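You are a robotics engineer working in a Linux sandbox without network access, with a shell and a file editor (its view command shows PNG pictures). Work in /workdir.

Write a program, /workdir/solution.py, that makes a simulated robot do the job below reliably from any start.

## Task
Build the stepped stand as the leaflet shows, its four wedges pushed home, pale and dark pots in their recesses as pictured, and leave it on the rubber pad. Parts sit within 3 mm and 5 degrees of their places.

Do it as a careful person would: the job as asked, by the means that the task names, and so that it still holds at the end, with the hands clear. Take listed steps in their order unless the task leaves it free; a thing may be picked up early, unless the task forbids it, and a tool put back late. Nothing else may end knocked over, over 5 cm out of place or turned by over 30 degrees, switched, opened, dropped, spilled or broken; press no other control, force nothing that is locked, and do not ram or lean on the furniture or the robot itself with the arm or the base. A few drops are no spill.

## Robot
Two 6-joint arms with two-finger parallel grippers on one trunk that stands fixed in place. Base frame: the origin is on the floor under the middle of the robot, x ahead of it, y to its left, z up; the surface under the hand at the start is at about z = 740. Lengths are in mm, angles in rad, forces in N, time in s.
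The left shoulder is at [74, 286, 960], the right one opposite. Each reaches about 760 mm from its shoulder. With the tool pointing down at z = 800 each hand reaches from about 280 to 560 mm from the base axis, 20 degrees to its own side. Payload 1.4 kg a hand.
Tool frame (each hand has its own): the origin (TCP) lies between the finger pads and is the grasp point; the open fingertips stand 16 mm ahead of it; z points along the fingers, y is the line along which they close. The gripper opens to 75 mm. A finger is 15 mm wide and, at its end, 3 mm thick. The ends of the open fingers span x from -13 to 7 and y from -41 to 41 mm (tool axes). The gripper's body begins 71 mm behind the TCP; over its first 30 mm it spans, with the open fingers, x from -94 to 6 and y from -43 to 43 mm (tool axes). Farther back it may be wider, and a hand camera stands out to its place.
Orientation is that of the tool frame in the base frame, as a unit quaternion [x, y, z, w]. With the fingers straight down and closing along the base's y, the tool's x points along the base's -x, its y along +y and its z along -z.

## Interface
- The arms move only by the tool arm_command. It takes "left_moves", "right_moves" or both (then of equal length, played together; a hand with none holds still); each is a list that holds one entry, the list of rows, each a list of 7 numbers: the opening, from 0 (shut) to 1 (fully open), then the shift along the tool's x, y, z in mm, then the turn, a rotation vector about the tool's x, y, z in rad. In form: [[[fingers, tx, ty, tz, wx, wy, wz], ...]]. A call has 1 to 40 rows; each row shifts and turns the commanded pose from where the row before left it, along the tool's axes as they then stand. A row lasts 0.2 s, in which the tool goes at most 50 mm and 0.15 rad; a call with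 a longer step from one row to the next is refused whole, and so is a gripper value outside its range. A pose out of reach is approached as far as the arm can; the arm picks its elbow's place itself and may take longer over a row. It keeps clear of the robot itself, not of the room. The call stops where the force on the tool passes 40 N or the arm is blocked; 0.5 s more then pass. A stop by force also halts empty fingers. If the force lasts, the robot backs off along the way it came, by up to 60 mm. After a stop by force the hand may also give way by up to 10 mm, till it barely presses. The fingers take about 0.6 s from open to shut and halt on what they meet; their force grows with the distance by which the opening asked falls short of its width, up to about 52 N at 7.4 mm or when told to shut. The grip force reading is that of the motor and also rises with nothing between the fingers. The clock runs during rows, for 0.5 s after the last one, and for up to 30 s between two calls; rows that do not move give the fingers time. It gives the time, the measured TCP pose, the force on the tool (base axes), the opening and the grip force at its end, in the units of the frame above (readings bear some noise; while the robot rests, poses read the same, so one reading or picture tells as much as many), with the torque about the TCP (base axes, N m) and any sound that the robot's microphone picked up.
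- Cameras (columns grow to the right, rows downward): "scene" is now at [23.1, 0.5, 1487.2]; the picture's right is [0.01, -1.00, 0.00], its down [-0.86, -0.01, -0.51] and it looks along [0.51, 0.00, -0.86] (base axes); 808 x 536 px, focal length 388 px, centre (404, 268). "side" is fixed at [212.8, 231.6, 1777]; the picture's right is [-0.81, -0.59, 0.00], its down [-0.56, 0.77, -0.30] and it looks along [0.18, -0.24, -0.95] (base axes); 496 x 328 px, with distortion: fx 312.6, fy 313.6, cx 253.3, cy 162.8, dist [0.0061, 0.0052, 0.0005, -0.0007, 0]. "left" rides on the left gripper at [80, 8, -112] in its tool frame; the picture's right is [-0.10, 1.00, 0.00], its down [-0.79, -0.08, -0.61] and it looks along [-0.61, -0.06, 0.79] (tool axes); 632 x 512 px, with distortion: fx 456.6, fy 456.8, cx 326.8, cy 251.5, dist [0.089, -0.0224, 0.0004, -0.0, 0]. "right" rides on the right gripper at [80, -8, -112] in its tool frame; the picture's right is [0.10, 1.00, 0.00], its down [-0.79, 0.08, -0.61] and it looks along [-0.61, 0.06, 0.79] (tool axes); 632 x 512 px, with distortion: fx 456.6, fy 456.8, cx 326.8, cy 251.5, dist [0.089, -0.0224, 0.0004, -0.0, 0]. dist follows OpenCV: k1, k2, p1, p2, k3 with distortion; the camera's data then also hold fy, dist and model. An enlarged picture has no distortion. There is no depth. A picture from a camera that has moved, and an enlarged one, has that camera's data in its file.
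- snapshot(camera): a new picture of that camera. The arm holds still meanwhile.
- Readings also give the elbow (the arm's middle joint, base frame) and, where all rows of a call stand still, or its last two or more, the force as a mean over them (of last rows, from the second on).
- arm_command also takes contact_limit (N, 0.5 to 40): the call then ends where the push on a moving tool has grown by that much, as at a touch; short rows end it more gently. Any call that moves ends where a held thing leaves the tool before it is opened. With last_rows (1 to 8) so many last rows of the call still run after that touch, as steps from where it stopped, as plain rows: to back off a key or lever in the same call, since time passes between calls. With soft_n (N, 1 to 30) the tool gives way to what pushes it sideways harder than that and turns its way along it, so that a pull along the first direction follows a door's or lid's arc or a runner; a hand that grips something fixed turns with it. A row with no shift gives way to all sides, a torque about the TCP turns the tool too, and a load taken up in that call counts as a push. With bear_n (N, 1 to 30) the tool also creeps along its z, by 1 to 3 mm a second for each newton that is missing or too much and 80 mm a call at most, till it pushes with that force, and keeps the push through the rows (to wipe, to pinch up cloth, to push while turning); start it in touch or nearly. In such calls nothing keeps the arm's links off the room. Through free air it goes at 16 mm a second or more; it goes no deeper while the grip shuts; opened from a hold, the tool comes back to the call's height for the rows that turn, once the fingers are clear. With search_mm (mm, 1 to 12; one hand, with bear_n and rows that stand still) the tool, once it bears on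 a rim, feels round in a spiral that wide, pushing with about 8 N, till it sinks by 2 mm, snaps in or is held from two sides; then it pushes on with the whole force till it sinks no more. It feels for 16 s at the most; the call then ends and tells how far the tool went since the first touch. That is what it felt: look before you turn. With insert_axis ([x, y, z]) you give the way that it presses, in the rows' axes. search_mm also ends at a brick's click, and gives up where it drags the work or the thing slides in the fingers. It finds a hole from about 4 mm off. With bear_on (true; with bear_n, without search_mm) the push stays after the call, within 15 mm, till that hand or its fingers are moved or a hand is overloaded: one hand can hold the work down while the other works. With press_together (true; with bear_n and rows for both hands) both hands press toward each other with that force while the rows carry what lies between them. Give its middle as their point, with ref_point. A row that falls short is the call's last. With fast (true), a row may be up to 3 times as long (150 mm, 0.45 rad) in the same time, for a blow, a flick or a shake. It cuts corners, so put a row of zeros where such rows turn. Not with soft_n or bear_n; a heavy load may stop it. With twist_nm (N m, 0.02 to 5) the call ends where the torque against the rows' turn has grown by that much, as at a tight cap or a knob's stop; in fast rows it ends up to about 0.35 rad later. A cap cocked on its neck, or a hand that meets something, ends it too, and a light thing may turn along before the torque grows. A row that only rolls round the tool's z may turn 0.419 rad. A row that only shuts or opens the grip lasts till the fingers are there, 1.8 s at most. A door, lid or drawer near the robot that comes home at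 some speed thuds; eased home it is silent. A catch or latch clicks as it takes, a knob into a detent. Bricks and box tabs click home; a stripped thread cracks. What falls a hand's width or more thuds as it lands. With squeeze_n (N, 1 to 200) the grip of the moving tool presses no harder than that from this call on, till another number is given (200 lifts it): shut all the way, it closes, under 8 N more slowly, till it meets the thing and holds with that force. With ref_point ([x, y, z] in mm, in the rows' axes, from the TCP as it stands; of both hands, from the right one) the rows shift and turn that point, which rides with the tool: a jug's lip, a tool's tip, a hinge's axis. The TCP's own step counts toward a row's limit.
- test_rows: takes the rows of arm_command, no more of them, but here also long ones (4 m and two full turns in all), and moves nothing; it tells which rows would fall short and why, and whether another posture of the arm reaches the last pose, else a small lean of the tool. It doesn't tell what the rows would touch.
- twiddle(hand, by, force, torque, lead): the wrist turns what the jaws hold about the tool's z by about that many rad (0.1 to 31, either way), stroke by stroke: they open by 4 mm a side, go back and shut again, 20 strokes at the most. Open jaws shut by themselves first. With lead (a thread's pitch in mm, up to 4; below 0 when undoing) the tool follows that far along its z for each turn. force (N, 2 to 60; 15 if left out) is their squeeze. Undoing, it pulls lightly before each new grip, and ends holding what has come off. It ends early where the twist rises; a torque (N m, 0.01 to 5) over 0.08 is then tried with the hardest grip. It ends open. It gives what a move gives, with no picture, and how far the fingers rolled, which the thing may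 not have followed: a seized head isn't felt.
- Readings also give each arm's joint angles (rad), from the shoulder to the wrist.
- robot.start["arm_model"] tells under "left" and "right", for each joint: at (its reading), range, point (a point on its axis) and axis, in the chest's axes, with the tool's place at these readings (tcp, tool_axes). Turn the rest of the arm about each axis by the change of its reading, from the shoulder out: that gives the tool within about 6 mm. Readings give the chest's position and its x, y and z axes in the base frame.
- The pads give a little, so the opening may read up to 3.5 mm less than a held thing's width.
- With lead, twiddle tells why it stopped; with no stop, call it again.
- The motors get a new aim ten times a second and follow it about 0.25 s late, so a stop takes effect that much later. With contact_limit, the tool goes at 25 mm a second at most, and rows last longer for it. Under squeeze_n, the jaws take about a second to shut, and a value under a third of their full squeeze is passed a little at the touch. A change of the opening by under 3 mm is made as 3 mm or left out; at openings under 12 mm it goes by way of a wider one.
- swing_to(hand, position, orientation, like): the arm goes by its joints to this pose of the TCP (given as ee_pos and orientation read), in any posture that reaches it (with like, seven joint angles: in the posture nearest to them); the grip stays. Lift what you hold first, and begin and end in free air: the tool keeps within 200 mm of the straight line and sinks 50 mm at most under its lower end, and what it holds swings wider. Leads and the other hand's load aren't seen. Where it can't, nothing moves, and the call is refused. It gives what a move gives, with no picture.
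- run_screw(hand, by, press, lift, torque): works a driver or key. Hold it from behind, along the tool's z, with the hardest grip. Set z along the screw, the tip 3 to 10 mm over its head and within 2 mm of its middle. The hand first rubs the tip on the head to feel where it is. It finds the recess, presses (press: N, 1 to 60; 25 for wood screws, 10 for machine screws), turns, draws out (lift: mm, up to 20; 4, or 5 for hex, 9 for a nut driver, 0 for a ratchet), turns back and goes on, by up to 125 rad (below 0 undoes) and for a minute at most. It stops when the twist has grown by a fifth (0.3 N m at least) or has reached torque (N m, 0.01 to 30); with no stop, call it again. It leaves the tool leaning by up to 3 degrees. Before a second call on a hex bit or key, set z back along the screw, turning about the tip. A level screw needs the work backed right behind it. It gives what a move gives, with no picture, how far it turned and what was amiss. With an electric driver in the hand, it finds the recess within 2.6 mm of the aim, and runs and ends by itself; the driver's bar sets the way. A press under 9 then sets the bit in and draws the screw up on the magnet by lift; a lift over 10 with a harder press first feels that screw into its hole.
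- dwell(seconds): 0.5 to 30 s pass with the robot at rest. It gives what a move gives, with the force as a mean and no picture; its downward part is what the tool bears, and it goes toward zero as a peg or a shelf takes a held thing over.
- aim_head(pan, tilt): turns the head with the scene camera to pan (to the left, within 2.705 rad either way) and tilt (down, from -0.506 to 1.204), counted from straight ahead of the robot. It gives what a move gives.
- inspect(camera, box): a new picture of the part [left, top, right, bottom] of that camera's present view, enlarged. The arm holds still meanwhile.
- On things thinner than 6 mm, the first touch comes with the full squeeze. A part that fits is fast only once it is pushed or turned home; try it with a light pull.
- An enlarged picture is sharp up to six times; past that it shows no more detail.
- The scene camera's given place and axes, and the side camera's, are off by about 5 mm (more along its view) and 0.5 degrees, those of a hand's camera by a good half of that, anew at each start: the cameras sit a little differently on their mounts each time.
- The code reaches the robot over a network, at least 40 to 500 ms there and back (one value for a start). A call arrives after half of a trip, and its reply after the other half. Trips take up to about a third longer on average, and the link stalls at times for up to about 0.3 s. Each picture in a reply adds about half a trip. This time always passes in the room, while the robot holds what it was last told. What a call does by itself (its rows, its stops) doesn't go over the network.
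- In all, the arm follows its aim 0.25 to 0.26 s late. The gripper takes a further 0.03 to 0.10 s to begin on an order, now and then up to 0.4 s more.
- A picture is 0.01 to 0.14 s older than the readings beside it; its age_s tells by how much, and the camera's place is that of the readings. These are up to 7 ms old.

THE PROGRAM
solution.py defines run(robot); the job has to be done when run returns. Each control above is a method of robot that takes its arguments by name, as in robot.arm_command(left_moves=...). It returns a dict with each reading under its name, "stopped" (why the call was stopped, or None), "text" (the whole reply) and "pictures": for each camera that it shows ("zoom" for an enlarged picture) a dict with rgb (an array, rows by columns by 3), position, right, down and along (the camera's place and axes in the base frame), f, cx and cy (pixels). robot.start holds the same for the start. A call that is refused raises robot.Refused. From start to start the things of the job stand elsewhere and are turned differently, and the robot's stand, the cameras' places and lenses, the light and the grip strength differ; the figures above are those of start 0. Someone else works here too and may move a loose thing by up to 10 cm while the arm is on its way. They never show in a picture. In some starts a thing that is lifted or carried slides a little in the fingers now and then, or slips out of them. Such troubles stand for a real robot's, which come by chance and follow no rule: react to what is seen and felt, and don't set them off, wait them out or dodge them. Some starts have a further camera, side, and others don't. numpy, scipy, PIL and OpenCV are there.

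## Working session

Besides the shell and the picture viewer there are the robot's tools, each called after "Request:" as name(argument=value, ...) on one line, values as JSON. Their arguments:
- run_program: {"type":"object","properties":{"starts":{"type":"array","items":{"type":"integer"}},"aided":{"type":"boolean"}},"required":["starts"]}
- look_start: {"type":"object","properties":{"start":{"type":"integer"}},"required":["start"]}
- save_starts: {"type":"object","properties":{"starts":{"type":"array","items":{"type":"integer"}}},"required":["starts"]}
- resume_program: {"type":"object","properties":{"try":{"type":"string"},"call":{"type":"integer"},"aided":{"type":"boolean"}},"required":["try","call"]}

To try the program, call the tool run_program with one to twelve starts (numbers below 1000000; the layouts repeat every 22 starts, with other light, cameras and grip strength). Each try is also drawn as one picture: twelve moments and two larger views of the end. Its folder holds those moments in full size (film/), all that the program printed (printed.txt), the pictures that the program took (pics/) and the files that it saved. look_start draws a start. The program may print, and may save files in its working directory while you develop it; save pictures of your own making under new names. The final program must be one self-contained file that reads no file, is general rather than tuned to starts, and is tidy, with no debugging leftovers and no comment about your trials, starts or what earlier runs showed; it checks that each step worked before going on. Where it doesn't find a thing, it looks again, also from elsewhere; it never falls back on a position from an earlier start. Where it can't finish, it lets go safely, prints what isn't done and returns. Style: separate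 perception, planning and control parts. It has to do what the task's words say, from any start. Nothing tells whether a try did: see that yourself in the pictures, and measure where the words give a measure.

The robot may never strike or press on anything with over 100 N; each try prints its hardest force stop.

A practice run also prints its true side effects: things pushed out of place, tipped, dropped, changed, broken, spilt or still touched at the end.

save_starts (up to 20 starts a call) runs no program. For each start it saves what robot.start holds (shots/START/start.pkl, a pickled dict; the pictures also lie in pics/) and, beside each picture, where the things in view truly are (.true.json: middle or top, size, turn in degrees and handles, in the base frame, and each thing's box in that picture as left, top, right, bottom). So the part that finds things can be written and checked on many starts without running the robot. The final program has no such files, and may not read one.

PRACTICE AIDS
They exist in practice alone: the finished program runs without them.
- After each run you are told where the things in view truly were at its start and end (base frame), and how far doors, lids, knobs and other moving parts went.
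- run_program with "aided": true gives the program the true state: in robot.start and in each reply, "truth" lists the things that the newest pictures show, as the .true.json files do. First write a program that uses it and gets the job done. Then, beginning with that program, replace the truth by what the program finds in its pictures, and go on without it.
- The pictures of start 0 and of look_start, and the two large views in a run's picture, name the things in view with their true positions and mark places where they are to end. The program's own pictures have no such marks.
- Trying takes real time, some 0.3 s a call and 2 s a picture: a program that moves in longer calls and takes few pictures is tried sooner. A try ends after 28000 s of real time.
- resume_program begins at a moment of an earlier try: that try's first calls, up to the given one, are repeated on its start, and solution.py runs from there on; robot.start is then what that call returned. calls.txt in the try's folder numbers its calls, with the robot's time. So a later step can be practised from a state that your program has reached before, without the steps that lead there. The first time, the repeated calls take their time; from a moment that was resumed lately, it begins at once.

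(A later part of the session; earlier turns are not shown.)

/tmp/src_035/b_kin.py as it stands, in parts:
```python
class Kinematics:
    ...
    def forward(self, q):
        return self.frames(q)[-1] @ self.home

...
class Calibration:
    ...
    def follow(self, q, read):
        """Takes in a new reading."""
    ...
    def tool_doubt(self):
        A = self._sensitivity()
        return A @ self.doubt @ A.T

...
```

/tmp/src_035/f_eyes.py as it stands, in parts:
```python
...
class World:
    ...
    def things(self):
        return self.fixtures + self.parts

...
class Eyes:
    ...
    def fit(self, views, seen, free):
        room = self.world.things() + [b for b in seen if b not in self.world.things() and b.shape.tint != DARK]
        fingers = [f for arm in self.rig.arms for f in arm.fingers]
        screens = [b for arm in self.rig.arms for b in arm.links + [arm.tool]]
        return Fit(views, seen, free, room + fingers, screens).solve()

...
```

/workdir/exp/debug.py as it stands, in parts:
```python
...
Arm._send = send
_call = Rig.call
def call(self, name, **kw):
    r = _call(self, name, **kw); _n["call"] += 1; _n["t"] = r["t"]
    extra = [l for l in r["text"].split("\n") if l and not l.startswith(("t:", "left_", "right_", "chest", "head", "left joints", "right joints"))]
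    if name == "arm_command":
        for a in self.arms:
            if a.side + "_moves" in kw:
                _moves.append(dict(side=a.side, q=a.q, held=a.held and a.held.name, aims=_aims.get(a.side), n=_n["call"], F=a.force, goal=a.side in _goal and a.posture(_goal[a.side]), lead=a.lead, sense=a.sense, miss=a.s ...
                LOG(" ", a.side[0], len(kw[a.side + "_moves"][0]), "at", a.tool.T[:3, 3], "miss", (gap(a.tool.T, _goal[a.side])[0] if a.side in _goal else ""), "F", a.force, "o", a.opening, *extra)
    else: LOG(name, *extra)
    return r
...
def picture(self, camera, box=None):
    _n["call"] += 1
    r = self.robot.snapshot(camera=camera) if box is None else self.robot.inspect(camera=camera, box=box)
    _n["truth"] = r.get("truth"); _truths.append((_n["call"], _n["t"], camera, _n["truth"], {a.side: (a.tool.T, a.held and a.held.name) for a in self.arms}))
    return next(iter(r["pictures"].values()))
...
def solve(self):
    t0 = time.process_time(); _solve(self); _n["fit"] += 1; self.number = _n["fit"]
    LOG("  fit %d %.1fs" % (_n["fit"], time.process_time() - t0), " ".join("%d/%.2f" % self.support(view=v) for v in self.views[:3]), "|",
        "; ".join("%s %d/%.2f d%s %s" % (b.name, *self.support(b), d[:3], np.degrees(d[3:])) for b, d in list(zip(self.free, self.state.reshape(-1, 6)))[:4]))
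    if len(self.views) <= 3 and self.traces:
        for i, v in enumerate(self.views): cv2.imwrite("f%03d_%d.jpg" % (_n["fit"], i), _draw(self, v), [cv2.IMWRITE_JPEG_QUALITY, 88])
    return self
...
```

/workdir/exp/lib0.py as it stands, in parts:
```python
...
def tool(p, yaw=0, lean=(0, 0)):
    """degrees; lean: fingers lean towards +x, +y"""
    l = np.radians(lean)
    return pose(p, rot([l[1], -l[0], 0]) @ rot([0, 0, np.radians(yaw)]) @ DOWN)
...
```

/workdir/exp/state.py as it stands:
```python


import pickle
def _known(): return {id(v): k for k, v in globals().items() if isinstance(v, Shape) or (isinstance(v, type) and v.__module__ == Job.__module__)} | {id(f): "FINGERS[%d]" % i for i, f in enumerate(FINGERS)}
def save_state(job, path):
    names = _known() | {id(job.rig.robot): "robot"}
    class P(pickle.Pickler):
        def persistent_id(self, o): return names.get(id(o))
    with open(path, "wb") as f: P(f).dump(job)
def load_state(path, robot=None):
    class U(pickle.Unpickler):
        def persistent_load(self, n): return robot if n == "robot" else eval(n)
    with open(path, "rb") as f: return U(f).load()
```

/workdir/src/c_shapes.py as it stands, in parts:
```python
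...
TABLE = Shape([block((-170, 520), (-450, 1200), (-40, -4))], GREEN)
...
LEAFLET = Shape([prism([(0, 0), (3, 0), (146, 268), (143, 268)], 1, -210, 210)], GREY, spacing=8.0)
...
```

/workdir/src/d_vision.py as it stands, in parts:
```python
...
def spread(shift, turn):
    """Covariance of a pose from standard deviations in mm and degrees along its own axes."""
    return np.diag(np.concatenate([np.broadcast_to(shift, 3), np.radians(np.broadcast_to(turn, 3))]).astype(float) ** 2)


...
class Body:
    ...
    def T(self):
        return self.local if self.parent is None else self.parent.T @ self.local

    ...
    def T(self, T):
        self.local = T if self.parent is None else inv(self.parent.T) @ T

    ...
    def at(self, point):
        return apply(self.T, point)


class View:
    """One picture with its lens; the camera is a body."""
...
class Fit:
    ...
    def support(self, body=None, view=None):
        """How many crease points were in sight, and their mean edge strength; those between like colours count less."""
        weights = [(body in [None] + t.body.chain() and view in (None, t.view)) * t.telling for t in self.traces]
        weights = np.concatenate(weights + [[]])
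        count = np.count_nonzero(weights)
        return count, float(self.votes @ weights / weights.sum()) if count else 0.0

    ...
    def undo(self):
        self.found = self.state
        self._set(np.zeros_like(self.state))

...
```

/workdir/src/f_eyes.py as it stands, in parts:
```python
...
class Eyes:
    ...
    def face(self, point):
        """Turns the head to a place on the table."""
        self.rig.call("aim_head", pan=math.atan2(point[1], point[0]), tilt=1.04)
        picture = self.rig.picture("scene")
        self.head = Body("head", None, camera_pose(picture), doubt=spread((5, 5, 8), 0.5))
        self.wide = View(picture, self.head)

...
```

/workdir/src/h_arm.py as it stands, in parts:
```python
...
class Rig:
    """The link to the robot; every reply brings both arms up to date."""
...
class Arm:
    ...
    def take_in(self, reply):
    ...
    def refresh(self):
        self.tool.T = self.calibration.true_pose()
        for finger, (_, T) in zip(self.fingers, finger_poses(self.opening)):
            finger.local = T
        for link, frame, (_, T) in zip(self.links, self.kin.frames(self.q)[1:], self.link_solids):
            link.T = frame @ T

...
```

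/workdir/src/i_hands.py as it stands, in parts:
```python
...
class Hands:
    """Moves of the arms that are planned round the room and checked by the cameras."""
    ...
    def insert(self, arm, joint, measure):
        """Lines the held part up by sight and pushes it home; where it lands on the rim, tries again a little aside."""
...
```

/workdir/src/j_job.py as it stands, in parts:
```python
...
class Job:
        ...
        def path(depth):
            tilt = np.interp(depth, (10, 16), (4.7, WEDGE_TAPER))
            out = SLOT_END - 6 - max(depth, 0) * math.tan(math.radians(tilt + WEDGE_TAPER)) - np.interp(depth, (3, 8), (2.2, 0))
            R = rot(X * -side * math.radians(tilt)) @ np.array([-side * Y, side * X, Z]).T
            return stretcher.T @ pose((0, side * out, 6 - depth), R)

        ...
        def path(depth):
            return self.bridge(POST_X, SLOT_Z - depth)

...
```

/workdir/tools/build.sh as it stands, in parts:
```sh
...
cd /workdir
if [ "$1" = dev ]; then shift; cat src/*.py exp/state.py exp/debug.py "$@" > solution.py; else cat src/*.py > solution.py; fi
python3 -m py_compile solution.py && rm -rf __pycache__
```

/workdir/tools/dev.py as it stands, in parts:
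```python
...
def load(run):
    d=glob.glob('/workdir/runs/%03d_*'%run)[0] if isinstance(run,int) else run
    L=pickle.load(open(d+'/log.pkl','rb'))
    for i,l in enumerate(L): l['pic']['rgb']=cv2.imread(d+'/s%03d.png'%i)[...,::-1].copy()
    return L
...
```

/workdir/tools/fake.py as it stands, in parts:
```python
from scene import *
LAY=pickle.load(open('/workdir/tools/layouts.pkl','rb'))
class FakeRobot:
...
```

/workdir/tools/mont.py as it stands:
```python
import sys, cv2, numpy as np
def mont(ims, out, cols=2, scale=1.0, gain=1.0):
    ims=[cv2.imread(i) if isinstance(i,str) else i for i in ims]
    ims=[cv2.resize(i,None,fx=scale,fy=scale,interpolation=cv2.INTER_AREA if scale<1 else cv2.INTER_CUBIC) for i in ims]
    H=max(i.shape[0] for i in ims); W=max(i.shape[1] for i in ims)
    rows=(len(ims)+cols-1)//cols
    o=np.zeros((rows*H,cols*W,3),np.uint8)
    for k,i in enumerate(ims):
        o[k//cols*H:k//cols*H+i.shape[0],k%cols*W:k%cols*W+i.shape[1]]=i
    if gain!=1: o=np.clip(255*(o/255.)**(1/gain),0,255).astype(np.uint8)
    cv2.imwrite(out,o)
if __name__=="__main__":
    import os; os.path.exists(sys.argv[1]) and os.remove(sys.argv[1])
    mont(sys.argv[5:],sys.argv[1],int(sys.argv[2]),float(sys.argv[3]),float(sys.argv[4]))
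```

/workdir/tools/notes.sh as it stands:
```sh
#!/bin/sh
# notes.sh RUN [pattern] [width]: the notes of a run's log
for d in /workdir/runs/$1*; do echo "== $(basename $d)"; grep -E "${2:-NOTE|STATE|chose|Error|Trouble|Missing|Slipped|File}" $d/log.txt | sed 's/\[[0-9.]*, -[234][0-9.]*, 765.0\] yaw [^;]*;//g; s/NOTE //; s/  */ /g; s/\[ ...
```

View /tmp/m.png

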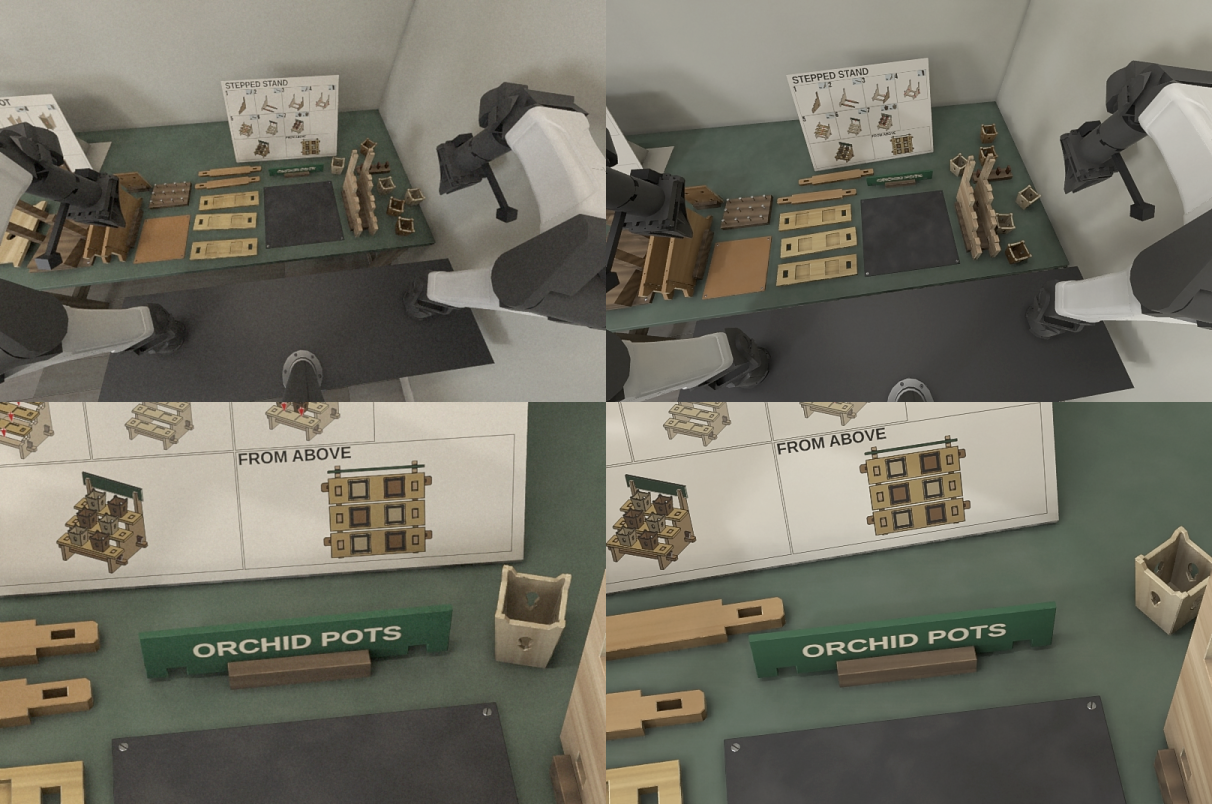

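```bash
cd /workdir && cat tools/dev.py | head -40; tools/notes.sh 037_start1/ "NOTE (LOST|find)|STATE wedge|chose" 200 | tail -12; awk '/STATE wedge/{f=1} f' runs/037_start1/log.txt | grep -E "fit|took" | sed 's/  */ /g; s/\[ /[/g' | cut -c1-170 | head -12
```

```text
import glob, pickle, time, json, sys
for _f in sorted(glob.glob('/workdir/src/*.py')): exec(compile(open(_f).read(), _f, 'exec'))
from mont import mont
np.set_printoptions(precision=2, suppress=True, linewidth=200)
def camT(p):
    R=np.array([p['right'],p['down'],p['along']]).T
    u,_,vt=np.linalg.svd(R); return pose(p['position'],u@vt)
def load(run):
    d=glob.glob('/workdir/runs/%03d_*'%run)[0] if isinstance(run,int) else run
    L=pickle.load(open(d+'/log.pkl','rb'))
    for i,l in enumerate(L): l['pic']['rgb']=cv2.imread(d+'/s%03d.png'%i)[...,::-1].copy()
    return L
def draw(fit, view, scale=1.0, gain=1.3):
    im=np.clip(255*(view.rgb[...,::-1]/255.)**(1/gain),0,255).astype(np.uint8)
    im=cv2.resize(im,None,fx=scale,fy=scale,interpolation=cv2.INTER_CUBIC); k=0
    for t in fit.traces:
        v=fit.votes[k:k+len(t)]; k+=len(t)
        if t.view is not view: continue
        for p,s in zip(view.project(t.body.at(t.local))[0],v):
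            c=(0,255,0) if s>0.5 else (0,255,255) if s>0.2 else (0,0,255)
            cv2.circle(im,tuple(np.rint(((p+.5)*scale-.5)*16).astype(int)),16,c,-1,cv2.LINE_AA,4)
    return im
def show(b):
    T=b.T; return '%s %s %s'%(b.name,np.round(T[:3,3],2),np.round(np.degrees(rotvec(T)),2))
exec(open('/workdir/exp/state.py').read())
def P6(T): return '%s %s' % (T[:3, 3], np.degrees(rotvec(T)))
== state_0.pkl
== state_103.pkl
== state_181.pkl
== state_208.pkl
== state_250.pkl
== state_268.pkl
== state_272.pkl
== state_296.pkl
== state_30.pkl
== state_39.pkl
== state_54.pkl
== truths.pkl
[273 450s] fit 144 0.0s 191/0.90 | pot 191/0.90 d[-0. -0. 0.] [0. 0. 0.5]
[273 450s] fit 145 0.0s 186/0.90 | pot 186/0.90 d[-0. 0.1 -0. ] [-0. -0. 0.1]
[273 450s] fit 146 0.0s 174/0.92 | pot 174/0.92 d[-0.1 0. -0. ] [-0. 0. -0.2]
[273 450s] fit 147 0.0s 163/0.91 | pot 163/0.91 d[0. -0. -0.] [-0. 0. 0.1]
[273 450s] fit 148 0.0s 146/0.89 | pot 146/0.89 d[-0. 0.2 0. ] [-0. -0. -0.9]
[273 450s] fit 149 0.0s 164/0.91 | pot 164/0.91 d[-0. 0. -0.] [-0. 0. 0.2]
[275 461s] fit 150 0.2s 537/0.37 | hand 0/0.00 d[-2.1 3.7 -0.1] [-0.3 0.2 -0.1]; wedge 61/0.76 d[-0.8 0.9 -0. ] [1.7 -1.8 1.6]
[275 461s] fit 151 0.2s 533/0.37 | hand 0/0.00 d[-2.1 3.6 -0.2] [-0.3 0.1 -0.1]; wedge 61/0.77 d[-0.5 1.4 -0. ] [2.5 -2.3 2.3]
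[275 461s] took calm 150
[278 467s] fit 152 0.0s 0/0.00 0/0.00 | wedge 0/0.00 d[0. 0. 0.] [0. 0. 0.]
[278 467s] fit 153 0.1s 73/0.88 73/0.90 | wedge 146/0.89 d[-0.3 0.3 -0. ] [-0. 0. 1.7]
[279 467s] fit 154 0.1s 191/0.91 | pot 191/0.91 d[-0. -0. 0.] [0. 0. 0.4]grep: /workdir/runs/037_start1/calls.txt/log.txt: Not a directory
grep: /workdir/runs/037_start1/f001_0.jpg/log.txt: Not a directory
grep: /workdir/runs/037_start1/f002_0.jpg/log.txt: Not a directory
grep: /workdir/runs/037_start1/f003_0.jpg/log.txt: Not a directory
grep: /workdir/runs/037_start1/f004_0.jpg/log.txt: Not a directory
grep: /workdir/runs/037_start1/f005_0.jpg/log.txt: Not a directory
grep: /workdir/runs/037_start1/f006_0.jpg/log.txt: Not a directory
grep: /workdir/runs/037_start1/f007_0.jpg/log.txt: Not a directory
grep: /workdir/runs/037_start1/f027_0.jpg/log.txt: Not a directory
grep: /workdir/runs/037_start1/f028_0.jpg/log.txt: Not a directory
grep: /workdir/runs/037_start1/f029_0.jpg/log.txt: Not a directory
grep: /workdir/runs/037_start1/f030_0.jpg/log.txt: Not a directory
grep: /workdir/runs/037_start1/f031_0.jpg/log.txt: Not a directory
grep: /workdir/runs/037_start1/f032_0.jpg/log.txt: Not a directory
grep: /workdir/runs/037_start1/f033_0.jpg/log.txt: Not a directory
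grep: /workdir/runs/037_start1/f034_0.jpg/log.txt: Not a directory
grep: /workdir/runs/037_start1/f035_0.jpg/log.txt: Not a directory
grep: /workdir/runs/037_start1/f036_0.jpg/log.txt: Not a directory
grep: /workdir/runs/037_start1/f037_0.jpg/log.txt: Not a directory
grep: /workdir/runs/037_start1/f038_0.jpg/log.txt: Not a directory
grep: /workdir/runs/037_start1/f039_0.jpg/log.txt: Not a directory
grep: /workdir/runs/037_start1/f040_0.jpg/log.txt: Not a directory
grep: /workdir/runs/037_start1/f041_0.jpg/log.txt: Not a directory
grep: /workdir/runs/037_start1/f041_1.jpg/log.txt: Not a directory
grep: /workdir/runs/037_start1/f042_0.jpg/log.txt: Not a directory
grep: /workdir/runs/037_start1/f042_1.jpg/log.txt: Not a directory
grep: /workdir/runs/037_start1/f043_0.jpg/log.txt: Not a directory
grep: /workdir/runs/037_start1/f044_0.jpg/log.txt: Not a directory
grep: /workdir/runs/037_start1/f045_0.jpg/log.txt: Not a directory
grep: /workdir/runs/037_start1/f046_0.jpg/log.txt: Not a directory
grep: /workdir/runs/037_start1/f047_0.jpg/log.txt: Not a directory
grep: /workdir/runs/037_start1/f048_0.jpg/log.txt: Not a directory
grep: /workdir/runs/037_start1/f049_0.jpg/log.txt: Not a directory
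grep: /workdir/runs/037_start1/f049_1.jpg/log.txt: Not a directory
grep: /workdir/runs/037_start1/f050_0.jpg/log.txt: Not a directory
grep: /workdir/runs/037_start1/f050_1.jpg/log.txt: Not a directory
grep: /workdir/runs/037_start1/f051_0.jpg/log.txt: Not a directory
grep: /workdir/runs/037_start1/f051_1.jpg/log.txt: Not a directory
grep: /workdir/runs/037_start1/f052_0.jpg/log.txt: Not a directory
grep: /workdir/runs/037_start1/f052_1.jpg/log.txt: Not a directory
grep: /workdir/runs/037_start1/f053_0.jpg/log.txt: Not a directory
grep: /workdir/runs/037_start1/f053_1.jpg/log.txt: Not a directory
grep: /workdir/runs/037_start1/f054_0.jpg/log.txt: Not a directory
grep: /workdir/runs/037_start1/f054_1.jpg/log.txt: Not a directory
grep: /workdir/runs/037_start1/f055_0.jpg/log.txt: Not a directory
grep: /workdir/runs/037_start1/f055_1.jpg/log.txt: Not a directory
grep: /workdir/runs/037_start1/f056_0.jpg/log.txt: Not a directory
grep: /workdir/runs/037_start1/f056_1.jpg/log.txt: Not a directory
grep: /workdir/runs/037_start1/f057_0.jpg/log.txt: Not a directory
grep: /workdir/runs/037_start1/f057_1.jpg/log.txt: Not a directory
grep: /workdir/runs/037_start1/f058_0.jpg/log.txt: Not a directory
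grep: /workdir/runs/037_start1/f058_1.jpg/log.txt: Not a directory
grep: /workdir/runs/037_start1/f059_0.jpg/log.txt: Not a directory
grep: /workdir/runs/037_start1/f059_1.jpg/log.txt: Not a directory
grep: /workdir/runs/037_start1/f060_0.jpg/log.txt: Not a directory
grep: /workdir/runs/037_start1/f060_1.jpg/log.txt: Not a directory
grep: /workdir/runs/037_start1/f061_0.jpg/log.txt: Not a directory
grep: /workdir/runs/037_start1/f061_1.jpg/log.txt: Not a directory
grep: /workdir/runs/037_start1/f062_0.jpg/log.txt: Not a directory
grep: /workdir/runs/037_start1/f062_1.jpg/log.txt: Not a directory
grep: /workdir/runs/037_start1/f063_0.jpg/log.txt: Not a directory
grep: /workdir/runs/037_start1/f063_1.jpg/log.txt: Not a directory
grep: /workdir/runs/037_start1/f064_0.jpg/log.txt: Not a directory
grep: /workdir/runs/037_start1/f064_1.jpg/log.txt: Not a directory
grep: /workdir/runs/037_start1/f065_0.jpg/log.txt: Not a directory
grep: /workdir/runs/037_start1/f066_0.jpg/log.txt: Not a directory
grep: /workdir/runs/037_start1/f067_0.jpg/log.txt: Not a directory
grep: /workdir/runs/037_start1/f068_0.jpg/log.txt: Not a directory
grep: /workdir/runs/037_start1/f069_0.jpg/log.txt: Not a directory
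grep: /workdir/runs/037_start1/f070_0.jpg/log.txt: Not a directory
grep: /workdir/runs/037_start1/f071_0.jpg/log.txt: Not a directory
grep: /workdir/runs/037_start1/f071_1.jpg/log.txt: Not a directory
grep: /workdir/runs/037_start1/f072_0.jpg/log.txt: Not a directory
grep: /workdir/runs/037_start1/f072_1.jpg/log.txt: Not a directory
grep: /workdir/runs/037_start1/f073_0.jpg/log.txt: Not a directory
grep: /workdir/runs/037_start1/f073_1.jpg/log.txt: Not a directory
grep: /workdir/runs/037_start1/f074_0.jpg/log.txt: Not a directory
grep: /workdir/runs/037_start1/f074_1.jpg/log.txt: Not a directory
grep: /workdir/runs/037_start1/f075_0.jpg/log.txt: Not a directory
grep: /workdir/runs/037_start1/f075_1.jpg/log.txt: Not a directory
grep: /workdir/runs/037_start1/f076_0.jpg/log.txt: Not a directory
grep: /workdir/runs/037_start1/f076_1.jpg/log.txt: Not a directory
grep: /workdir/runs/037_start1/f077_0.jpg/log.txt: Not a directory
grep: /workdir/runs/037_start1/f077_1.jpg/log.txt: Not a directory
grep: /workdir/runs/037_start1/f078_0.jpg/log.txt: Not a directory
grep: /workdir/runs/037_start1/f078_1.jpg/log.txt: Not a directory
grep: /workdir/runs/037_start1/f079_0.jpg/log.txt: Not a directory
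grep: /workdir/runs/037_start1/f079_1.jpg/log.txt: Not a directory
grep: /workdir/runs/037_start1/f080_0.jpg/log.txt: Not a directory
grep: /workdir/runs/037_start1/f080_1.jpg/log.txt: Not a directory
grep: /workdir/runs/037_start1/f081_0.jpg/log.txt: Not a directory
grep: /workdir/runs/037_start1/f081_1.jpg/log.txt: Not a directory
grep: /workdir/runs/037_start1/f082_0.jpg/log.txt: Not a directory
grep: /workdir/runs/037_start1/f082_1.jpg/log.txt: Not a directory
grep: /workdir/runs/037_start1/f083_0.jpg/log.txt: Not a directory
grep: /workdir/runs/037_start1/f083_1.jpg/log.txt: Not a directory
grep: /workdir/runs/037_start1/f084_0.jpg/log.txt: Not a directory
grep: /workdir/runs/037_start1/f084_1.jpg/log.txt: Not a directory
grep: /workdir/runs/037_start1/f085_0.jpg/log.txt: Not a directory
grep: /workdir/runs/037_start1/f085_1.jpg/log.txt: Not a directory
grep: /workdir/runs/037_start1/f086_0.jpg/log.txt: Not a directory
grep: /workdir/runs/037_start1/f086_1.jpg/log.txt: Not a directory
grep: /workdir/runs/037_start1/f087_0.jpg/log.txt: Not a directory
grep: /workdir/runs/037_start1/f087_1.jpg/log.txt: Not a directory
grep: /workdir/runs/037_start1/f088_0.jpg/log.txt: Not a directory
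grep: /workdir/runs/037_start1/f088_1.jpg/log.txt: Not a directory
grep: /workdir/runs/037_start1/f089_0.jpg/log.txt: Not a directory
grep: /workdir/runs/037_start1/f089_1.jpg/log.txt: Not a directory
grep: /workdir/runs/037_start1/f090_0.jpg/log.txt: Not a directory
grep: /workdir/runs/037_start1/f090_1.jpg/log.txt: Not a directory
grep: /workdir/runs/037_start1/f091_0.jpg/log.txt: Not a directory
grep: /workdir/runs/037_start1/f091_1.jpg/log.txt: Not a directory
grep: /workdir/runs/037_start1/f092_0.jpg/log.txt: Not a directory
grep: /workdir/runs/037_start1/f092_1.jpg/log.txt: Not a directory
grep: /workdir/runs/037_start1/f093_0.jpg/log.txt: Not a directory
grep: /workdir/runs/037_start1/f093_1.jpg/log.txt: Not a directory
grep: /workdir/runs/037_start1/f094_0.jpg/log.txt: Not a directory
grep: /workdir/runs/037_start1/f094_1.jpg/log.txt: Not a directory
grep: /workdir/runs/037_start1/f095_0.jpg/log.txt: Not a directory
grep: /workdir/runs/037_start1/f095_1.jpg/log.txt: Not a directory
grep: /workdir/runs/037_start1/f096_0.jpg/log.txt: Not a directory
grep: /workdir/runs/037_start1/f096_1.jpg/log.txt: Not a directory
grep: /workdir/runs/037_start1/f097_0.jpg/log.txt: Not a directory
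grep: /workdir/runs/037_start1/f097_1.jpg/log.txt: Not a directory
grep: /workdir/runs/037_start1/f098_0.jpg/log.txt: Not a directory
grep: /workdir/runs/037_start1/f098_1.jpg/log.txt: Not a directory
grep: /workdir/runs/037_start1/f099_0.jpg/log.txt: Not a directory
grep: /workdir/runs/037_start1/f099_1.jpg/log.txt: Not a directory
grep: /workdir/runs/037_start1/f100_0.jpg/log.txt: Not a directory
grep: /workdir/runs/037_start1/f100_1.jpg/log.txt: Not a directory
grep: /workdir/runs/037_start1/f101_0.jpg/log.txt: Not a directory
grep: /workdir/runs/037_start1/f102_0.jpg/log.txt: Not a directory
grep: /workdir/runs/037_start1/f103_0.jpg/log.txt: Not a directory
grep: /workdir/runs/037_start1/f104_0.jpg/log.txt: Not a directory
grep: /workdir/runs/037_start1/f105_0.jpg/log.txt: Not a directory
grep: /workdir/runs/037_start1/f106_0.jpg/log.txt: Not a directory
grep: /workdir/runs/037_start1/f107_0.jpg/log.txt: Not a directory
grep: /workdir/runs/037_start1/f107_1.jpg/log.txt: Not a directory
grep: /workdir/runs/037_start1/f108_0.jpg/log.txt: Not a directory
grep: /workdir/runs/037_start1/f108_1.jpg/log.txt: Not a directory
grep: /workdir/runs/037_start1/f109_0.jpg/log.txt: Not a directory
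grep: /workdir/runs/037_start1/f110_0.jpg/log.txt: Not a directory
grep: /workdir/runs/037_start1/f111_0.jpg/log.txt: Not a directory
grep: /workdir/runs/037_start1/f112_0.jpg/log.txt: Not a directory
grep: /workdir/runs/037_start1/f113_0.jpg/log.txt: Not a directory
grep: /workdir/runs/037_start1/f114_0.jpg/log.txt: Not a directory
grep: /workdir/runs/037_start1/f115_0.jpg/log.txt: Not a directory
grep: /workdir/runs/037_start1/f116_0.jpg/log.txt: Not a directory
grep: /workdir/runs/037_start1/f117_0.jpg/log.txt: Not a directory
grep: /workdir/runs/037_start1/f117_1.jpg/log.txt: Not a directory
grep: /workdir/runs/037_start1/f118_0.jpg/log.txt: Not a directory
grep: /workdir/runs/037_start1/f118_1.jpg/log.txt: Not a directory
grep: /workdir/runs/037_start1/f119_0.jpg/log.txt: Not a directory
grep: /workdir/runs/037_start1/f119_1.jpg/log.txt: Not a directory
grep: /workdir/runs/037_start1/f120_0.jpg/log.txt: Not a directory
grep: /workdir/runs/037_start1/f120_1.jpg/log.txt: Not a directory
grep: /workdir/runs/037_start1/f121_0.jpg/log.txt: Not a directory
grep: /workdir/runs/037_start1/f121_1.jpg/log.txt: Not a directory
grep: /workdir/runs/037_start1/f122_0.jpg/log.txt: Not a directory
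grep: /workdir/runs/037_start1/f122_1.jpg/log.txt: Not a directory
grep: /workdir/runs/037_start1/f123_0.jpg/log.txt: Not a directory
grep: /workdir/runs/037_start1/f123_1.jpg/log.txt: Not a directory
grep: /workdir/runs/037_start1/f124_0.jpg/log.txt: Not a directory
grep: /workdir/runs/037_start1/f124_1.jpg/log.txt: Not a directory
grep: /workdir/runs/037_start1/f125_0.jpg/log.txt: Not a directory
grep: /workdir/runs/037_start1/f125_1.jpg/log.txt: Not a directory
grep: /workdir/runs/037_start1/f126_0.jpg/log.txt: Not a directory
grep: /workdir/runs/037_start1/f126_1.jpg/log.txt: Not a directory
grep: /workdir/runs/037_start1/f127_0.jpg/log.txt: Not a directory
grep: /workdir/runs/037_start1/f127_1.jpg/log.txt: Not a directory
grep: /workdir/runs/037_start1/f128_0.jpg/log.txt: Not a directory
grep: /workdir/runs/037_start1/f128_1.jpg/log.txt: Not a directory
grep: /workdir/runs/037_start1/f129_0.jpg/log.txt: Not a directory
grep: /workdir/runs/037_start1/f129_1.jpg/log.txt: Not a directory
grep: /workdir/runs/037_start1/f130_0.jpg/log.txt: Not a directory
grep: /workdir/runs/037_start1/f130_1.jpg/log.txt: Not a directory
grep: /workdir/runs/037_start1/f131_0.jpg/log.txt: Not a directory
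grep: /workdir/runs/037_start1/f131_1.jpg/log.txt: Not a directory
grep: /workdir/runs/037_start1/f132_0.jpg/log.txt: Not a directory
grep: /workdir/runs/037_start1/f132_1.jpg/log.txt: Not a directory
grep: /workdir/runs/037_start1/f133_0.jpg/log.txt: Not a directory
grep: /workdir/runs/037_start1/f134_0.jpg/log.txt: Not a directory
grep: /workdir/runs/037_start1/f135_0.jpg/log.txt: Not a directory
grep: /workdir/runs/037_start1/f136_0.jpg/log.txt: Not a directory
grep: /workdir/runs/037_start1/f137_0.jpg/log.txt: Not a directory
grep: /workdir/runs/037_start1/f138_0.jpg/log.txt: Not a directory
grep: /workdir/runs/037_start1/f139_0.jpg/log.txt: Not a directory
grep: /workdir/runs/037_start1/f140_0.jpg/log.txt: Not a directory
grep: /workdir/runs/037_start1/f140_1.jpg/log.txt: Not a directory
grep: /workdir/runs/037_start1/f141_0.jpg/log.txt: Not a directory
grep: /workdir/runs/037_start1/f141_1.jpg/log.txt: Not a directory
grep: /workdir/runs/037_start1/f142_0.jpg/log.txt: Not a directory
grep: /workdir/runs/037_start1/f143_0.jpg/log.txt: Not a directory
grep: /workdir/runs/037_start1/f144_0.jpg/log.txt: Not a directory
grep: /workdir/runs/037_start1/f145_0.jpg/log.txt: Not a directory
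grep: /workdir/runs/037_start1/f146_0.jpg/log.txt: Not a directory
grep: /workdir/runs/037_start1/f147_0.jpg/log.txt: Not a directory
grep: /workdir/runs/037_start1/f148_0.jpg/log.txt: Not a directory
grep: /workdir/runs/037_start1/f149_0.jpg/log.txt: Not a directory
grep: /workdir/runs/037_start1/f150_0.jpg/log.txt: Not a directory
grep: /workdir/runs/037_start1/f151_0.jpg/log.txt: Not a directory
grep: /workdir/runs/037_start1/f153_0.jpg/log.txt: Not a directory
grep: /workdir/runs/037_start1/f153_1.jpg/log.txt: Not a directory
grep: /workdir/runs/037_start1/f154_0.jpg/log.txt: Not a directory
grep: /workdir/runs/037_start1/f155_0.jpg/log.txt: Not a directory
grep: /workdir/runs/037_start1/f156_0.jpg/log.txt: Not a directory
grep: /workdir/runs/037_start1/f157_0.jpg/log.txt: Not a directory
grep: /workdir/runs/037_start1/f158_0.jpg/log.txt: Not a directory
grep: /workdir/runs/037_start1/f159_0.jpg/log.txt: Not a directory
grep: /workdir/runs/037_start1/f160_0.jpg/log.txt: Not a directory
grep: /workdir/runs/037_start1/f161_0.jpg/log.txt: Not a directory
grep: /workdir/runs/037_start1/f164_0.jpg/log.txt: Not a directory
grep: /workdir/runs/037_start1/f164_1.jpg/log.txt: Not a directory
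grep: /workdir/runs/037_start1/f165_0.jpg/log.txt: Not a directory
grep: /workdir/runs/037_start1/f166_0.jpg/log.txt: Not a directory
grep: /workdir/runs/037_start1/f167_0.jpg/log.txt: Not a directory
grep: /workdir/runs/037_start1/f168_0.jpg/log.txt: Not a directory
grep: /workdir/runs/037_start1/f169_0.jpg/log.txt: Not a directory
grep: /workdir/runs/037_start1/f170_0.jpg/log.txt: Not a directory
grep: /workdir/runs/037_start1/f171_0.jpg/log.txt: Not a directory
grep: /workdir/runs/037_start1/f172_0.jpg/log.txt: Not a directory
grep: /workdir/runs/037_start1/f175_0.jpg/log.txt: Not a directory
grep: /workdir/runs/037_start1/f175_1.jpg/log.txt: Not a directory
grep: /workdir/runs/037_start1/f176_0.jpg/log.txt: Not a directory
grep: /workdir/runs/037_start1/f177_0.jpg/log.txt: Not a directory
grep: /workdir/runs/037_start1/f178_0.jpg/log.txt: Not a directory
grep: /workdir/runs/037_start1/f179_0.jpg/log.txt: Not a directory
grep: /workdir/runs/037_start1/f180_0.jpg/log.txt: Not a directory
grep: /workdir/runs/037_start1/f181_0.jpg/log.txt: Not a directory
grep: /workdir/runs/037_start1/f182_0.jpg/log.txt: Not a directory
grep: /workdir/runs/037_start1/f183_0.jpg/log.txt: Not a directory
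grep: /workdir/runs/037_start1/f186_0.jpg/log.txt: Not a directory
grep: /workdir/runs/037_start1/f186_1.jpg/log.txt: Not a directory
grep: /workdir/runs/037_start1/film/log.txt: No such file or directory
grep: /workdir/runs/037_start1/film.png/log.txt: Not a directory
grep: /workdir/runs/037_start1/log.txt/log.txt: Not a directory
grep: /workdir/runs/037_start1/moves.pkl/log.txt: Not a directory
grep: /workdir/runs/037_start1/pics/log.txt: No such file or directory
grep: /workdir/runs/037_start1/printed.txt/log.txt: Not a directory
grep: /workdir/runs/037_start1/solution.py/log.txt: Not a directory
grep: /workdir/runs/037_start1/state_0.pkl/log.txt: Not a directory
grep: /workdir/runs/037_start1/state_103.pkl/log.txt: Not a directory
grep: /workdir/runs/037_start1/state_181.pkl/log.txt: Not a directory
grep: /workdir/runs/037_start1/state_208.pkl/log.txt: Not a directory
grep: /workdir/runs/037_start1/state_250.pkl/log.txt: Not a directory
grep: /workdir/runs/037_start1/state_268.pkl/log.txt: Not a directory
grep: /workdir/runs/037_start1/state_272.pkl/log.txt: Not a directory
grep: /workdir/runs/037_start1/state_296.pkl/log.txt: Not a directory
grep: /workdir/runs/037_start1/state_30.pkl/log.txt: Not a directory
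grep: /workdir/runs/037_start1/state_39.pkl/log.txt: Not a directory
grep: /workdir/runs/037_start1/state_54.pkl/log.txt: Not a directory
grep: /workdir/runs/037_start1/truths.pkl/log.txt: Not a directory
```

```bash
cd /workdir && tools/notes.sh 037_start3 "NOTE (tilt|reach|scooped|spans|stand|line|drive|home)|STATE|Trouble|stopped" 190 | sed -n '/thread_on/,$p' | head -50
```

```text
[161 250s] STATE thread_on step 6
[179 274s] tilt 5.00 [298. -208.7 745.1] [4.7 -0.3 0.1] 11.97 [-65.2 86.2 19. ] [-5.7 0. 0.3] [59.6 86.5 19.2] [-5.6 -0. 0.1] [363.0, -117.0, 771.0] yaw -89.0 tilt 1 z [763.0, 780.0]; [238.0
[182 278s] tilt 8.63 [298.2 -209. 745.2] [8.4 -0.3 -0. ] -1.73 [-65.2 86.2 19. ] [-5.7 0. 0.2] [59.8 86.5 19.3] [-5.5 -0. 0.1] [363.0, -119.0, 778.0] yaw -89.0 tilt 3 z [765.0, 790.0]; [238.
[193 290s] reach [1.5 2.2] [-2.3 0.3 -1. ]
[197 294s] reach [2. 1.8] [0. -0.2 0.9]
[200 303s] scooped [11.4 11.3] [-0.8 1.5 -1.9] [364.0, -120.0, 778.0] yaw -90.0 tilt 3 z [765.0, 790.0]; [240.0, -120.0, 778.0] yaw -90.0 tilt 3 z [765.0, 790.0]; [305.0, -217.0, 846.0] yaw 
[200 303s] STATE close_frame step 7
[205 312s] spans 3 [172. 172.4] [-1.2 172.5 0.6] [0.5 0.8 0.2] [-1.1 1.5 -1.6]
[208 314s] spans 7 [171.9 172.5] [-1.4 172.8 0.6] [1.2 0.8 0.3] [0. 2.8 -0.6]
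[217 332s] stand [299. -123. 744.] [-0. 0. 0.1] (np.int64(1066), 0.9229912652173627)
[218 332s] stand [299. -122.9 744. ] [-0. 0. 0.1] (np.int64(1067), 0.9248245944380132)
[218 332s] STATE find_wedges step 8
[222 332s] STATE wedge -1 0 step 9
[240 363s] r 3 at [230. -222.8 855.7] miss [3.7 -12.2 -20.2] F [-0.1 -0.3 0.6] o 5.70 stops so far: 1, the hardest at 46 N stopped in row 2 (right hand): the force on the tool passed its lim
[244 367s] r 3 at [226.8 -214.7 858. ] miss [6.5 -18.1 -30.8] F [1.2 0.5 1.3] o 5.70 stops so far: 2, the hardest at 50 N stopped in row 2 (right hand): the force on the tool passed its limi
[245 368s] r 4 at [224.5 -205.5 857. ] miss [8.8 -27.3 -29.9] F [-0.4 -0.4 0.4] o 5.90 stops so far: 3, the hardest at 50 N stopped in row 4 (right hand): the force on the tool passed its li
 raise Trouble("the %s can't be made out in the hand" % arm.held.name)
<run_path>.Trouble: the wedge can't be made out in the hand
```

```bash
cd /workdir && cat > tools/notes.sh <<'E'
#!/bin/bash
# notes.sh RUN [pattern] [width] [from step pattern]: the notes of a run's log (RUN = 037 or 037_start3)
case $1 in *start*) D=/workdir/runs/$1;; *) D=$(ls -d /workdir/runs/$1_start*);; esac
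for d in $D; do echo "== $(basename $d)"; sed -n "/${4:-.}/,\$p" $d/log.txt | grep -E "${2:-NOTE|STATE|chose|Error|Trouble|File}" | sed 's/\[[0-9.]*, -[234][0-9.]*, 765.0\] yaw [^;]*;//g; s/NOTE //; s/  */ /g; s/\[ /[/g; s/np.int64//g; s/\.0,/,/g; s/\.0\]/]/g' | cut -c1-${3:-150}; done 2>&1 | head -${N:-70}
E
tools/notes.sh 037_start3 "chose|route \[| r [0-9]+ at|NOTE" 250 "STATE wedge" | head -24; python3 tools/mont.py /tmp/m.png 2 0.9 1.2 runs/037_start1/f150_0.jpg $(ls runs/037_start3/pics/*zoom.png | tail -1)
```

```text
== 037_start3
[223 332s] chose (array([0., 0., 30.]), 'lean 38', 'merit -0.8') 0.1s
[223 332s] route [[455, -366, 836]] 0.0s
[224 338s] r 13 at [454.2 -365.7 835.3] miss [0.8 -0.7 0.3] F [-0.6 -0.1 1. ] o 18.70
[226 340s] r 5 at [455.1 -364.4 806.4] miss [0.1 -2.2 0.3] F [0. -0.3 1.2] o 18.70
[227 341s] r 3 at [454.8 -365.1 806.2] miss [0.4 -1.4 0.4] F [-0.1 0.1 0.3] o 18.70
[228 343s] r 3 at [454.2 -367.4 806.2] miss [0.9 0.8 0.5] F [0.6 -0.8 0.2] o 18.70
[230 345s] r 4 at [453.8 -367.8 793.1] miss [1. 1. 0.1] F [0.1 0.7 0.5] o 18.70
[231 346s] r 3 at [455.1 -368.2 791.2] miss [-0.3 1.4 -0.5] F [-0.3 -0.9 0.3] o 18.70
[232 347s] r 3 at [453.2 -367.7 790.3] miss [1.6 0.9 0.4] F [0.4 0.3 0.5] o 18.70
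[233 348s] r 3 at [454.9 -367.2 790.5] miss [-0.2 0.4 0.2] F [-1.1 0.9 0. ] o 18.70
[234 349s] r 1 at [455.2 -366.9 790.7] miss [-0.4 0.1 -0. ] F [0. 0.7 0.4] o 5.70
[235 351s] r 6 at [453.9 -366.8 813.8] miss [1.2 -0.1 1.9] F [0.2 -0.7 -1.6] o 5.70
[236 351s] route [[454, -366, 823], [234, -235, 900], [234, -235, 875], [234, -235, 835]] 0.3s
[237 359s] r 33 at [234.9 -227.6 853.9] miss [-1.1 -7.4 -18.4] F [-1.7 -6. 17.6] o 5.70
[238 360s] r 3 at [234. -227.5 851.7] miss [-0.3 -7.5 -16.3] F [-3. -7.4 26.4] o 5.70
[239 362s] r 3 at [231.5 -226.7 850.2] miss [2.2 -8.3 -14.7] F [-3.6 -9.6 32. ] o 5.70
[240 363s] r 3 at [230. -222.8 855.7] miss [3.7 -12.2 -20.2] F [-0.1 -0.3 0.6] o 5.70 stops so far: 1, the hardest at 46 N stopped in row 2 (right hand): the force on the tool passed its limit at 46 N (the readings are from after the stop); the comma
[243 366s] r 6 at [232. -221.1 851.4] miss [1.3 -11.7 -24.3] F [-3.1 -8.2 30.4] o 5.90 stops so far: 1, the hardest at 46 N
[244 367s] r 3 at [226.8 -214.7 858. ] miss [6.5 -18.1 -30.8] F [1.2 0.5 1.3] o 5.70 stops so far: 2, the hardest at 50 N stopped in row 2 (right hand): the force on the tool passed its limit at 50 N (the readings are from after the stop); the comman
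[245 368s] r 4 at [224.5 -205.5 857. ] miss [8.8 -27.3 -29.9] F [-0.4 -0.4 0.4] o 5.90 stops so far: 3, the hardest at 50 N stopped in row 4 (right hand): the force on the tool passed its limit at 45 N (the readings are from after the stop); the comm
[246 369s] r 4 at [240. -238.6 821.9] miss [-6.7 5.7 5.2] F [-1.8 1.8 7.5] o 6.10 stops so far: 3, the hardest at 50 N
[247 371s] r 8 at [240.1 -237.5 821.6] miss [-6.8 4.7 1.8] F [-2.4 -0.6 12.8] o 6.10 stops so far: 3, the hardest at 50 N
```

View /tmp/m.png

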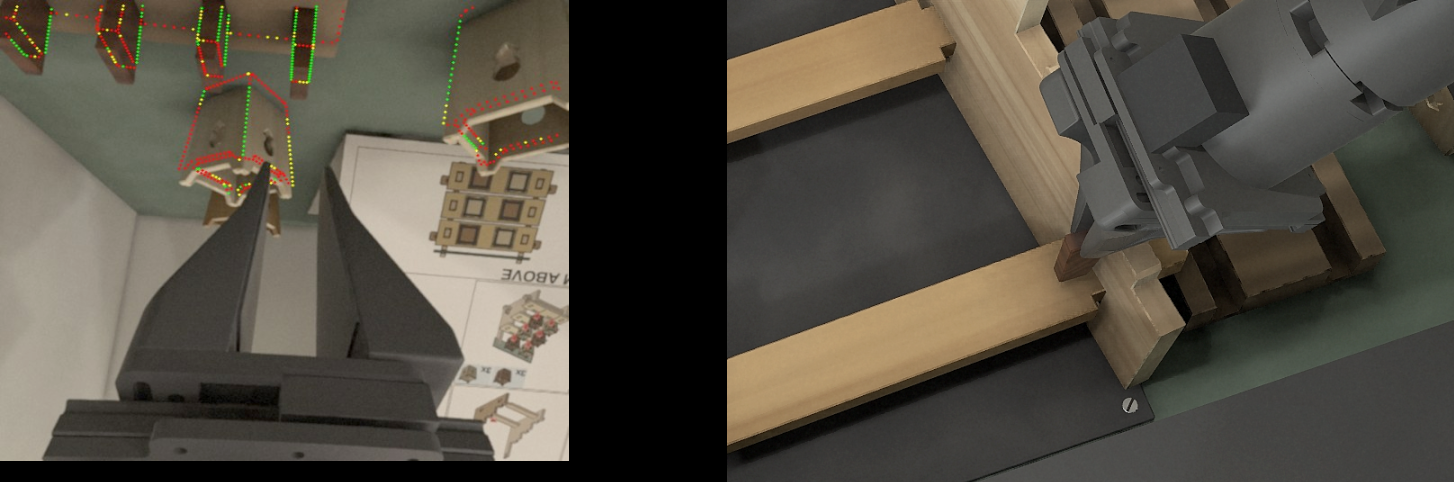

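```bash
cd /workdir && python3 - <<'E'
def sub(f, a, b):
    s=open(f).read(); assert s.count(a)==1, (f, a[:50], s.count(a)); open(f,'w').write(s.replace(a,b))
sub('exp/debug.py', '''_call = Rig.call
''', '''_replies = open("replies.pkl", "wb")
def _record(name, r):
    r = {k: v for k, v in r.items() if k != "truth"}
    r["pictures"] = {k: {a: b for a, b in p.items() if a != "rgb"} for k, p in r.get("pictures", {}).items()}
    pickle.dump((_n["call"], name, r), _replies); _replies.flush()
_call = Rig.call
''')
sub('exp/debug.py', '''_n["call"] += 1; _n["t"] = r["t"]
''', '''_n["call"] += 1; _n["t"] = r["t"]; _record(name, r)
''')
sub('exp/debug.py', '''    _n["truth"] = r.get("truth");''', '''    _record(camera, r); _n["truth"] = r.get("truth");''')
E
cat > tools/replay.py <<'E'
"""Feeds a run's recorded replies to the present code, from one of its saved states on."""
from dev import *
import os
class End(Exception): pass
class Replay:
    def __init__(s, run, call):
        s.dir='/workdir/runs/'+run; s.log=[]
        with open(s.dir+'/replies.pkl','rb') as f:
            while f.peek(1): s.log.append(pickle.load(f))
        files=sorted((p for p in glob.glob(s.dir+'/pics/*.png') if not os.path.basename(p).startswith('000')),key=lambda p:int(os.path.basename(p).split('_')[0]))
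        for (n,name,r),p in zip([l for l in s.log if l[2]['pictures']][::-1],files[::-1]): r['file']=p
        s.log=[l for l in s.log if l[0]>call]; s.n=call; s.job=None; s.until=10**6
    def next(s,name):
        while s.log and s.log[0][0]<=s.until:
            if name=='arm_command' and s.log[0][1]!=name and s.last: return s.last
            s.n,kind,r=s.log.pop(0)
            if not r['pictures']: s.last=r
            if kind==name:
                for p in r['pictures'].values(): p['rgb']=cv2.imread(r['file'])[...,::-1].copy()
                return r
            if not r['pictures']:
                for a in s.job.rig.arms: a.take_in(r)
        raise End()
    last=None
    def arm_command(s,**k): return s.next('arm_command')
    def aim_head(s,**k): return s.next('aim_head')
    def snapshot(s,camera): return s.next(camera)
    def inspect(s,camera,box): return s.next(camera)
TRUE=lambda w:''
def replay(run,call,until=10**6,verbose=True):
    r=Replay(run,call); r.until=until; r.job=job=load_state(r.dir+'/state_%d.pkl'%call,r)
    if verbose: Job.note=Hands.note=lambda self,*a:print(r.n,*[('%.2f'%v if isinstance(v,float) else v) for v in a])
    return job
def say(fit): print('  '+' '.join('%d/%.2f'%fit.support(view=v) for v in fit.views[:3]),'|','; '.join('%s %d/%.2f d%s %s'%(b.name,*fit.support(b),d[:3],np.degrees(d[3:])) for b,d in list(zip(fit.free,fit.state.reshape(-1,6)))[:3]))
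np.set_printoptions(precision=1)
E
cat > /tmp/a.py <<'E'
import sys; sys.path.insert(0,'/workdir/tools')
from replay import *
d='/workdir/runs/037_start1/'
job=load_state(d+'state_272.pkl'); arm=job.right
for m in pickle.load(open(d+'moves.pkl','rb')):
    if m['n']==274: arm.q=m['q']; arm.read=arm.kin.forward(arm.q); arm.calibration.follow(arm.q,arm.read); arm.opening=19; arm.refresh()
tr=pickle.load(open(d+'truths.pkl','rb')); k=[t[0] for t in tr].index(275)
files=sorted(p for p in glob.glob(d+'pics/*.png') if '/000' not in p); f=files[k]; print(f)
p=json.load(open(f[:-4]+'.json')); p['rgb']=cv2.imread(f)[...,::-1].copy()
v=View(p,arm.camera); D=arm.calibration.tool_doubt(); s=np.sqrt(np.diag(D)); print(s[:3],np.degrees(s[3:]), 'state',arm.calibration.state[:3],np.degrees(arm.calibration.state[3:12]),arm.calibration.state[12:15])
near=[b for b in job.world.things() if b.shape not in (TABLE,LEAFLET) and np.linalg.norm(b.at(b.shape.middle)-arm.tool.T[:3,3])<330]
for g in (1,4,9):
    arm.tool.doubt=g*D; fit=job.eyes.fit([v],near,[arm.tool]); say(fit); fit.undo()
arm.tool.doubt=D+spread(3,0.7); fit=job.eyes.fit([v],near,[arm.tool]); say(fit); fit.undo()
E
python3 /tmp/a.py; grep -E "took" -B2 runs/037_start1/log.txt | grep -E "fit [0-9]*" | awk 'NR%2==1' | sed 's/  */ /g; s/\[ /[/g' | cut -c1-110 | sed -n '3,9p;52,60p'
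```

```text
/workdir/runs/037_start1/pics/314_right.png
[1.  1.  0.9] [0.2 0.2 0.2] state [-6.8  4.9  0.1] [-0.6 -0.2 -0.8 -0.7 -1.1  1.  -2.3 -1.1 -0.7] [0.9 1.  0.4]
  518/0.34 | hand 0/0.00 d[-2.1  3.7 -0.3] [-0.3  0.1 -0.1]
  547/0.70 | hand 0/0.00 d[2.3 3.6 3.4] [-0.4  0.6  0.3]
  547/0.71 | hand 0/0.00 d[2.3 3.6 3.4] [-0.4  0.6  0.3]
  547/0.70 | hand 0/0.00 d[2.3 3.6 3.4] [-0.4  0.6  0.3]
[37 74s] fit 31 0.1s 559/0.78 | hand 0/0.00 d[-0.7 0.4 -4.8] [-0.9 -2.6 0.7]
[39 77s] fit 33 0.1s 421/0.81 | hand 0/0.00 d[0.2 -1. 1. ] [0.2 -0. -0.3]
[41 80s] fit 35 0.1s 379/0.76 | hand 0/0.00 d[1. 0.9 -0.5] [-0.1 -0.1 0. ]; board 105/0.79 d[0.4 0.2 -0. ] [0.
[43 82s] fit 37 0.1s 333/0.78 | hand 0/0.00 d[-0.1 0. 0.2] [-0. -0. 0.1]; board 81/0.74 d[-0.5 0.1 -0. ] [0.2 
[48 89s] fit 39 0.1s 349/0.78 | hand 89/0.73 d[1. 0.2 0.1] [0. 0.1 -0. ]; board 89/0.73 d[-1.1 -0.2 0.2] [0. 0
[51 93s] fit 41 0.3s 467/0.73 730/0.84 | hand 288/0.76 d[-0. -0.4 0.7] [0.1 0.1 -0.2]; board 288/0.76 d[-0.1 -
[56 107s] fit 43 0.1s 555/0.76 | hand 0/0.00 d[-0.7 -1.6 0.9] [0.5 -0.1 -0.2]; stretcher 135/0.85 d[-0.2 -1.2 
[255 428s] fit 129 0.4s 416/0.78 868/0.86 | hand 93/0.68 d[1.1 0.9 0.9] [0. -0.1 0. ]; board 679/0.87 d[-1. 0.
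[258 431s] fit 131 0.3s 415/0.80 879/0.86 | hand 110/0.73 d[-0.5 0. -0. ] [-0. -0.1 0. ]; board 677/0.88 d[-0.
[272 450s] fit 142 0.1s 331/0.83 | wedge 83/0.86 d[-0.4 -0.1 -0. ] [-0.7 -0. -1.3]; wedge 82/0.82 d[-0.6 -0. -
[275 461s] fit 150 0.2s 537/0.37 | hand 0/0.00 d[-2.1 3.7 -0.1] [-0.3 0.2 -0.1]; wedge 61/0.76 d[-0.8 0.9 -0. 
[281 475s] fit 160 0.2s 539/0.38 | hand 0/0.00 d[-2.2 3.4 0.2] [-0.1 0. -0.2]; wedge 66/0.70 d[0.5 2.8 0. ] [1
[287 489s] fit 171 0.2s 534/0.37 | hand 0/0.00 d[-1.9 3.4 0.5] [-0.1 -0. -0.1]; wedge 65/0.70 d[0.3 2.3 0. ] [
[293 503s] fit 182 0.2s 550/0.37 | hand 0/0.00 d[-2.2 3.7 -0.2] [-0.1 0. -0.2]; wedge 66/0.64 d[-0.5 2.4 0. ] 
```

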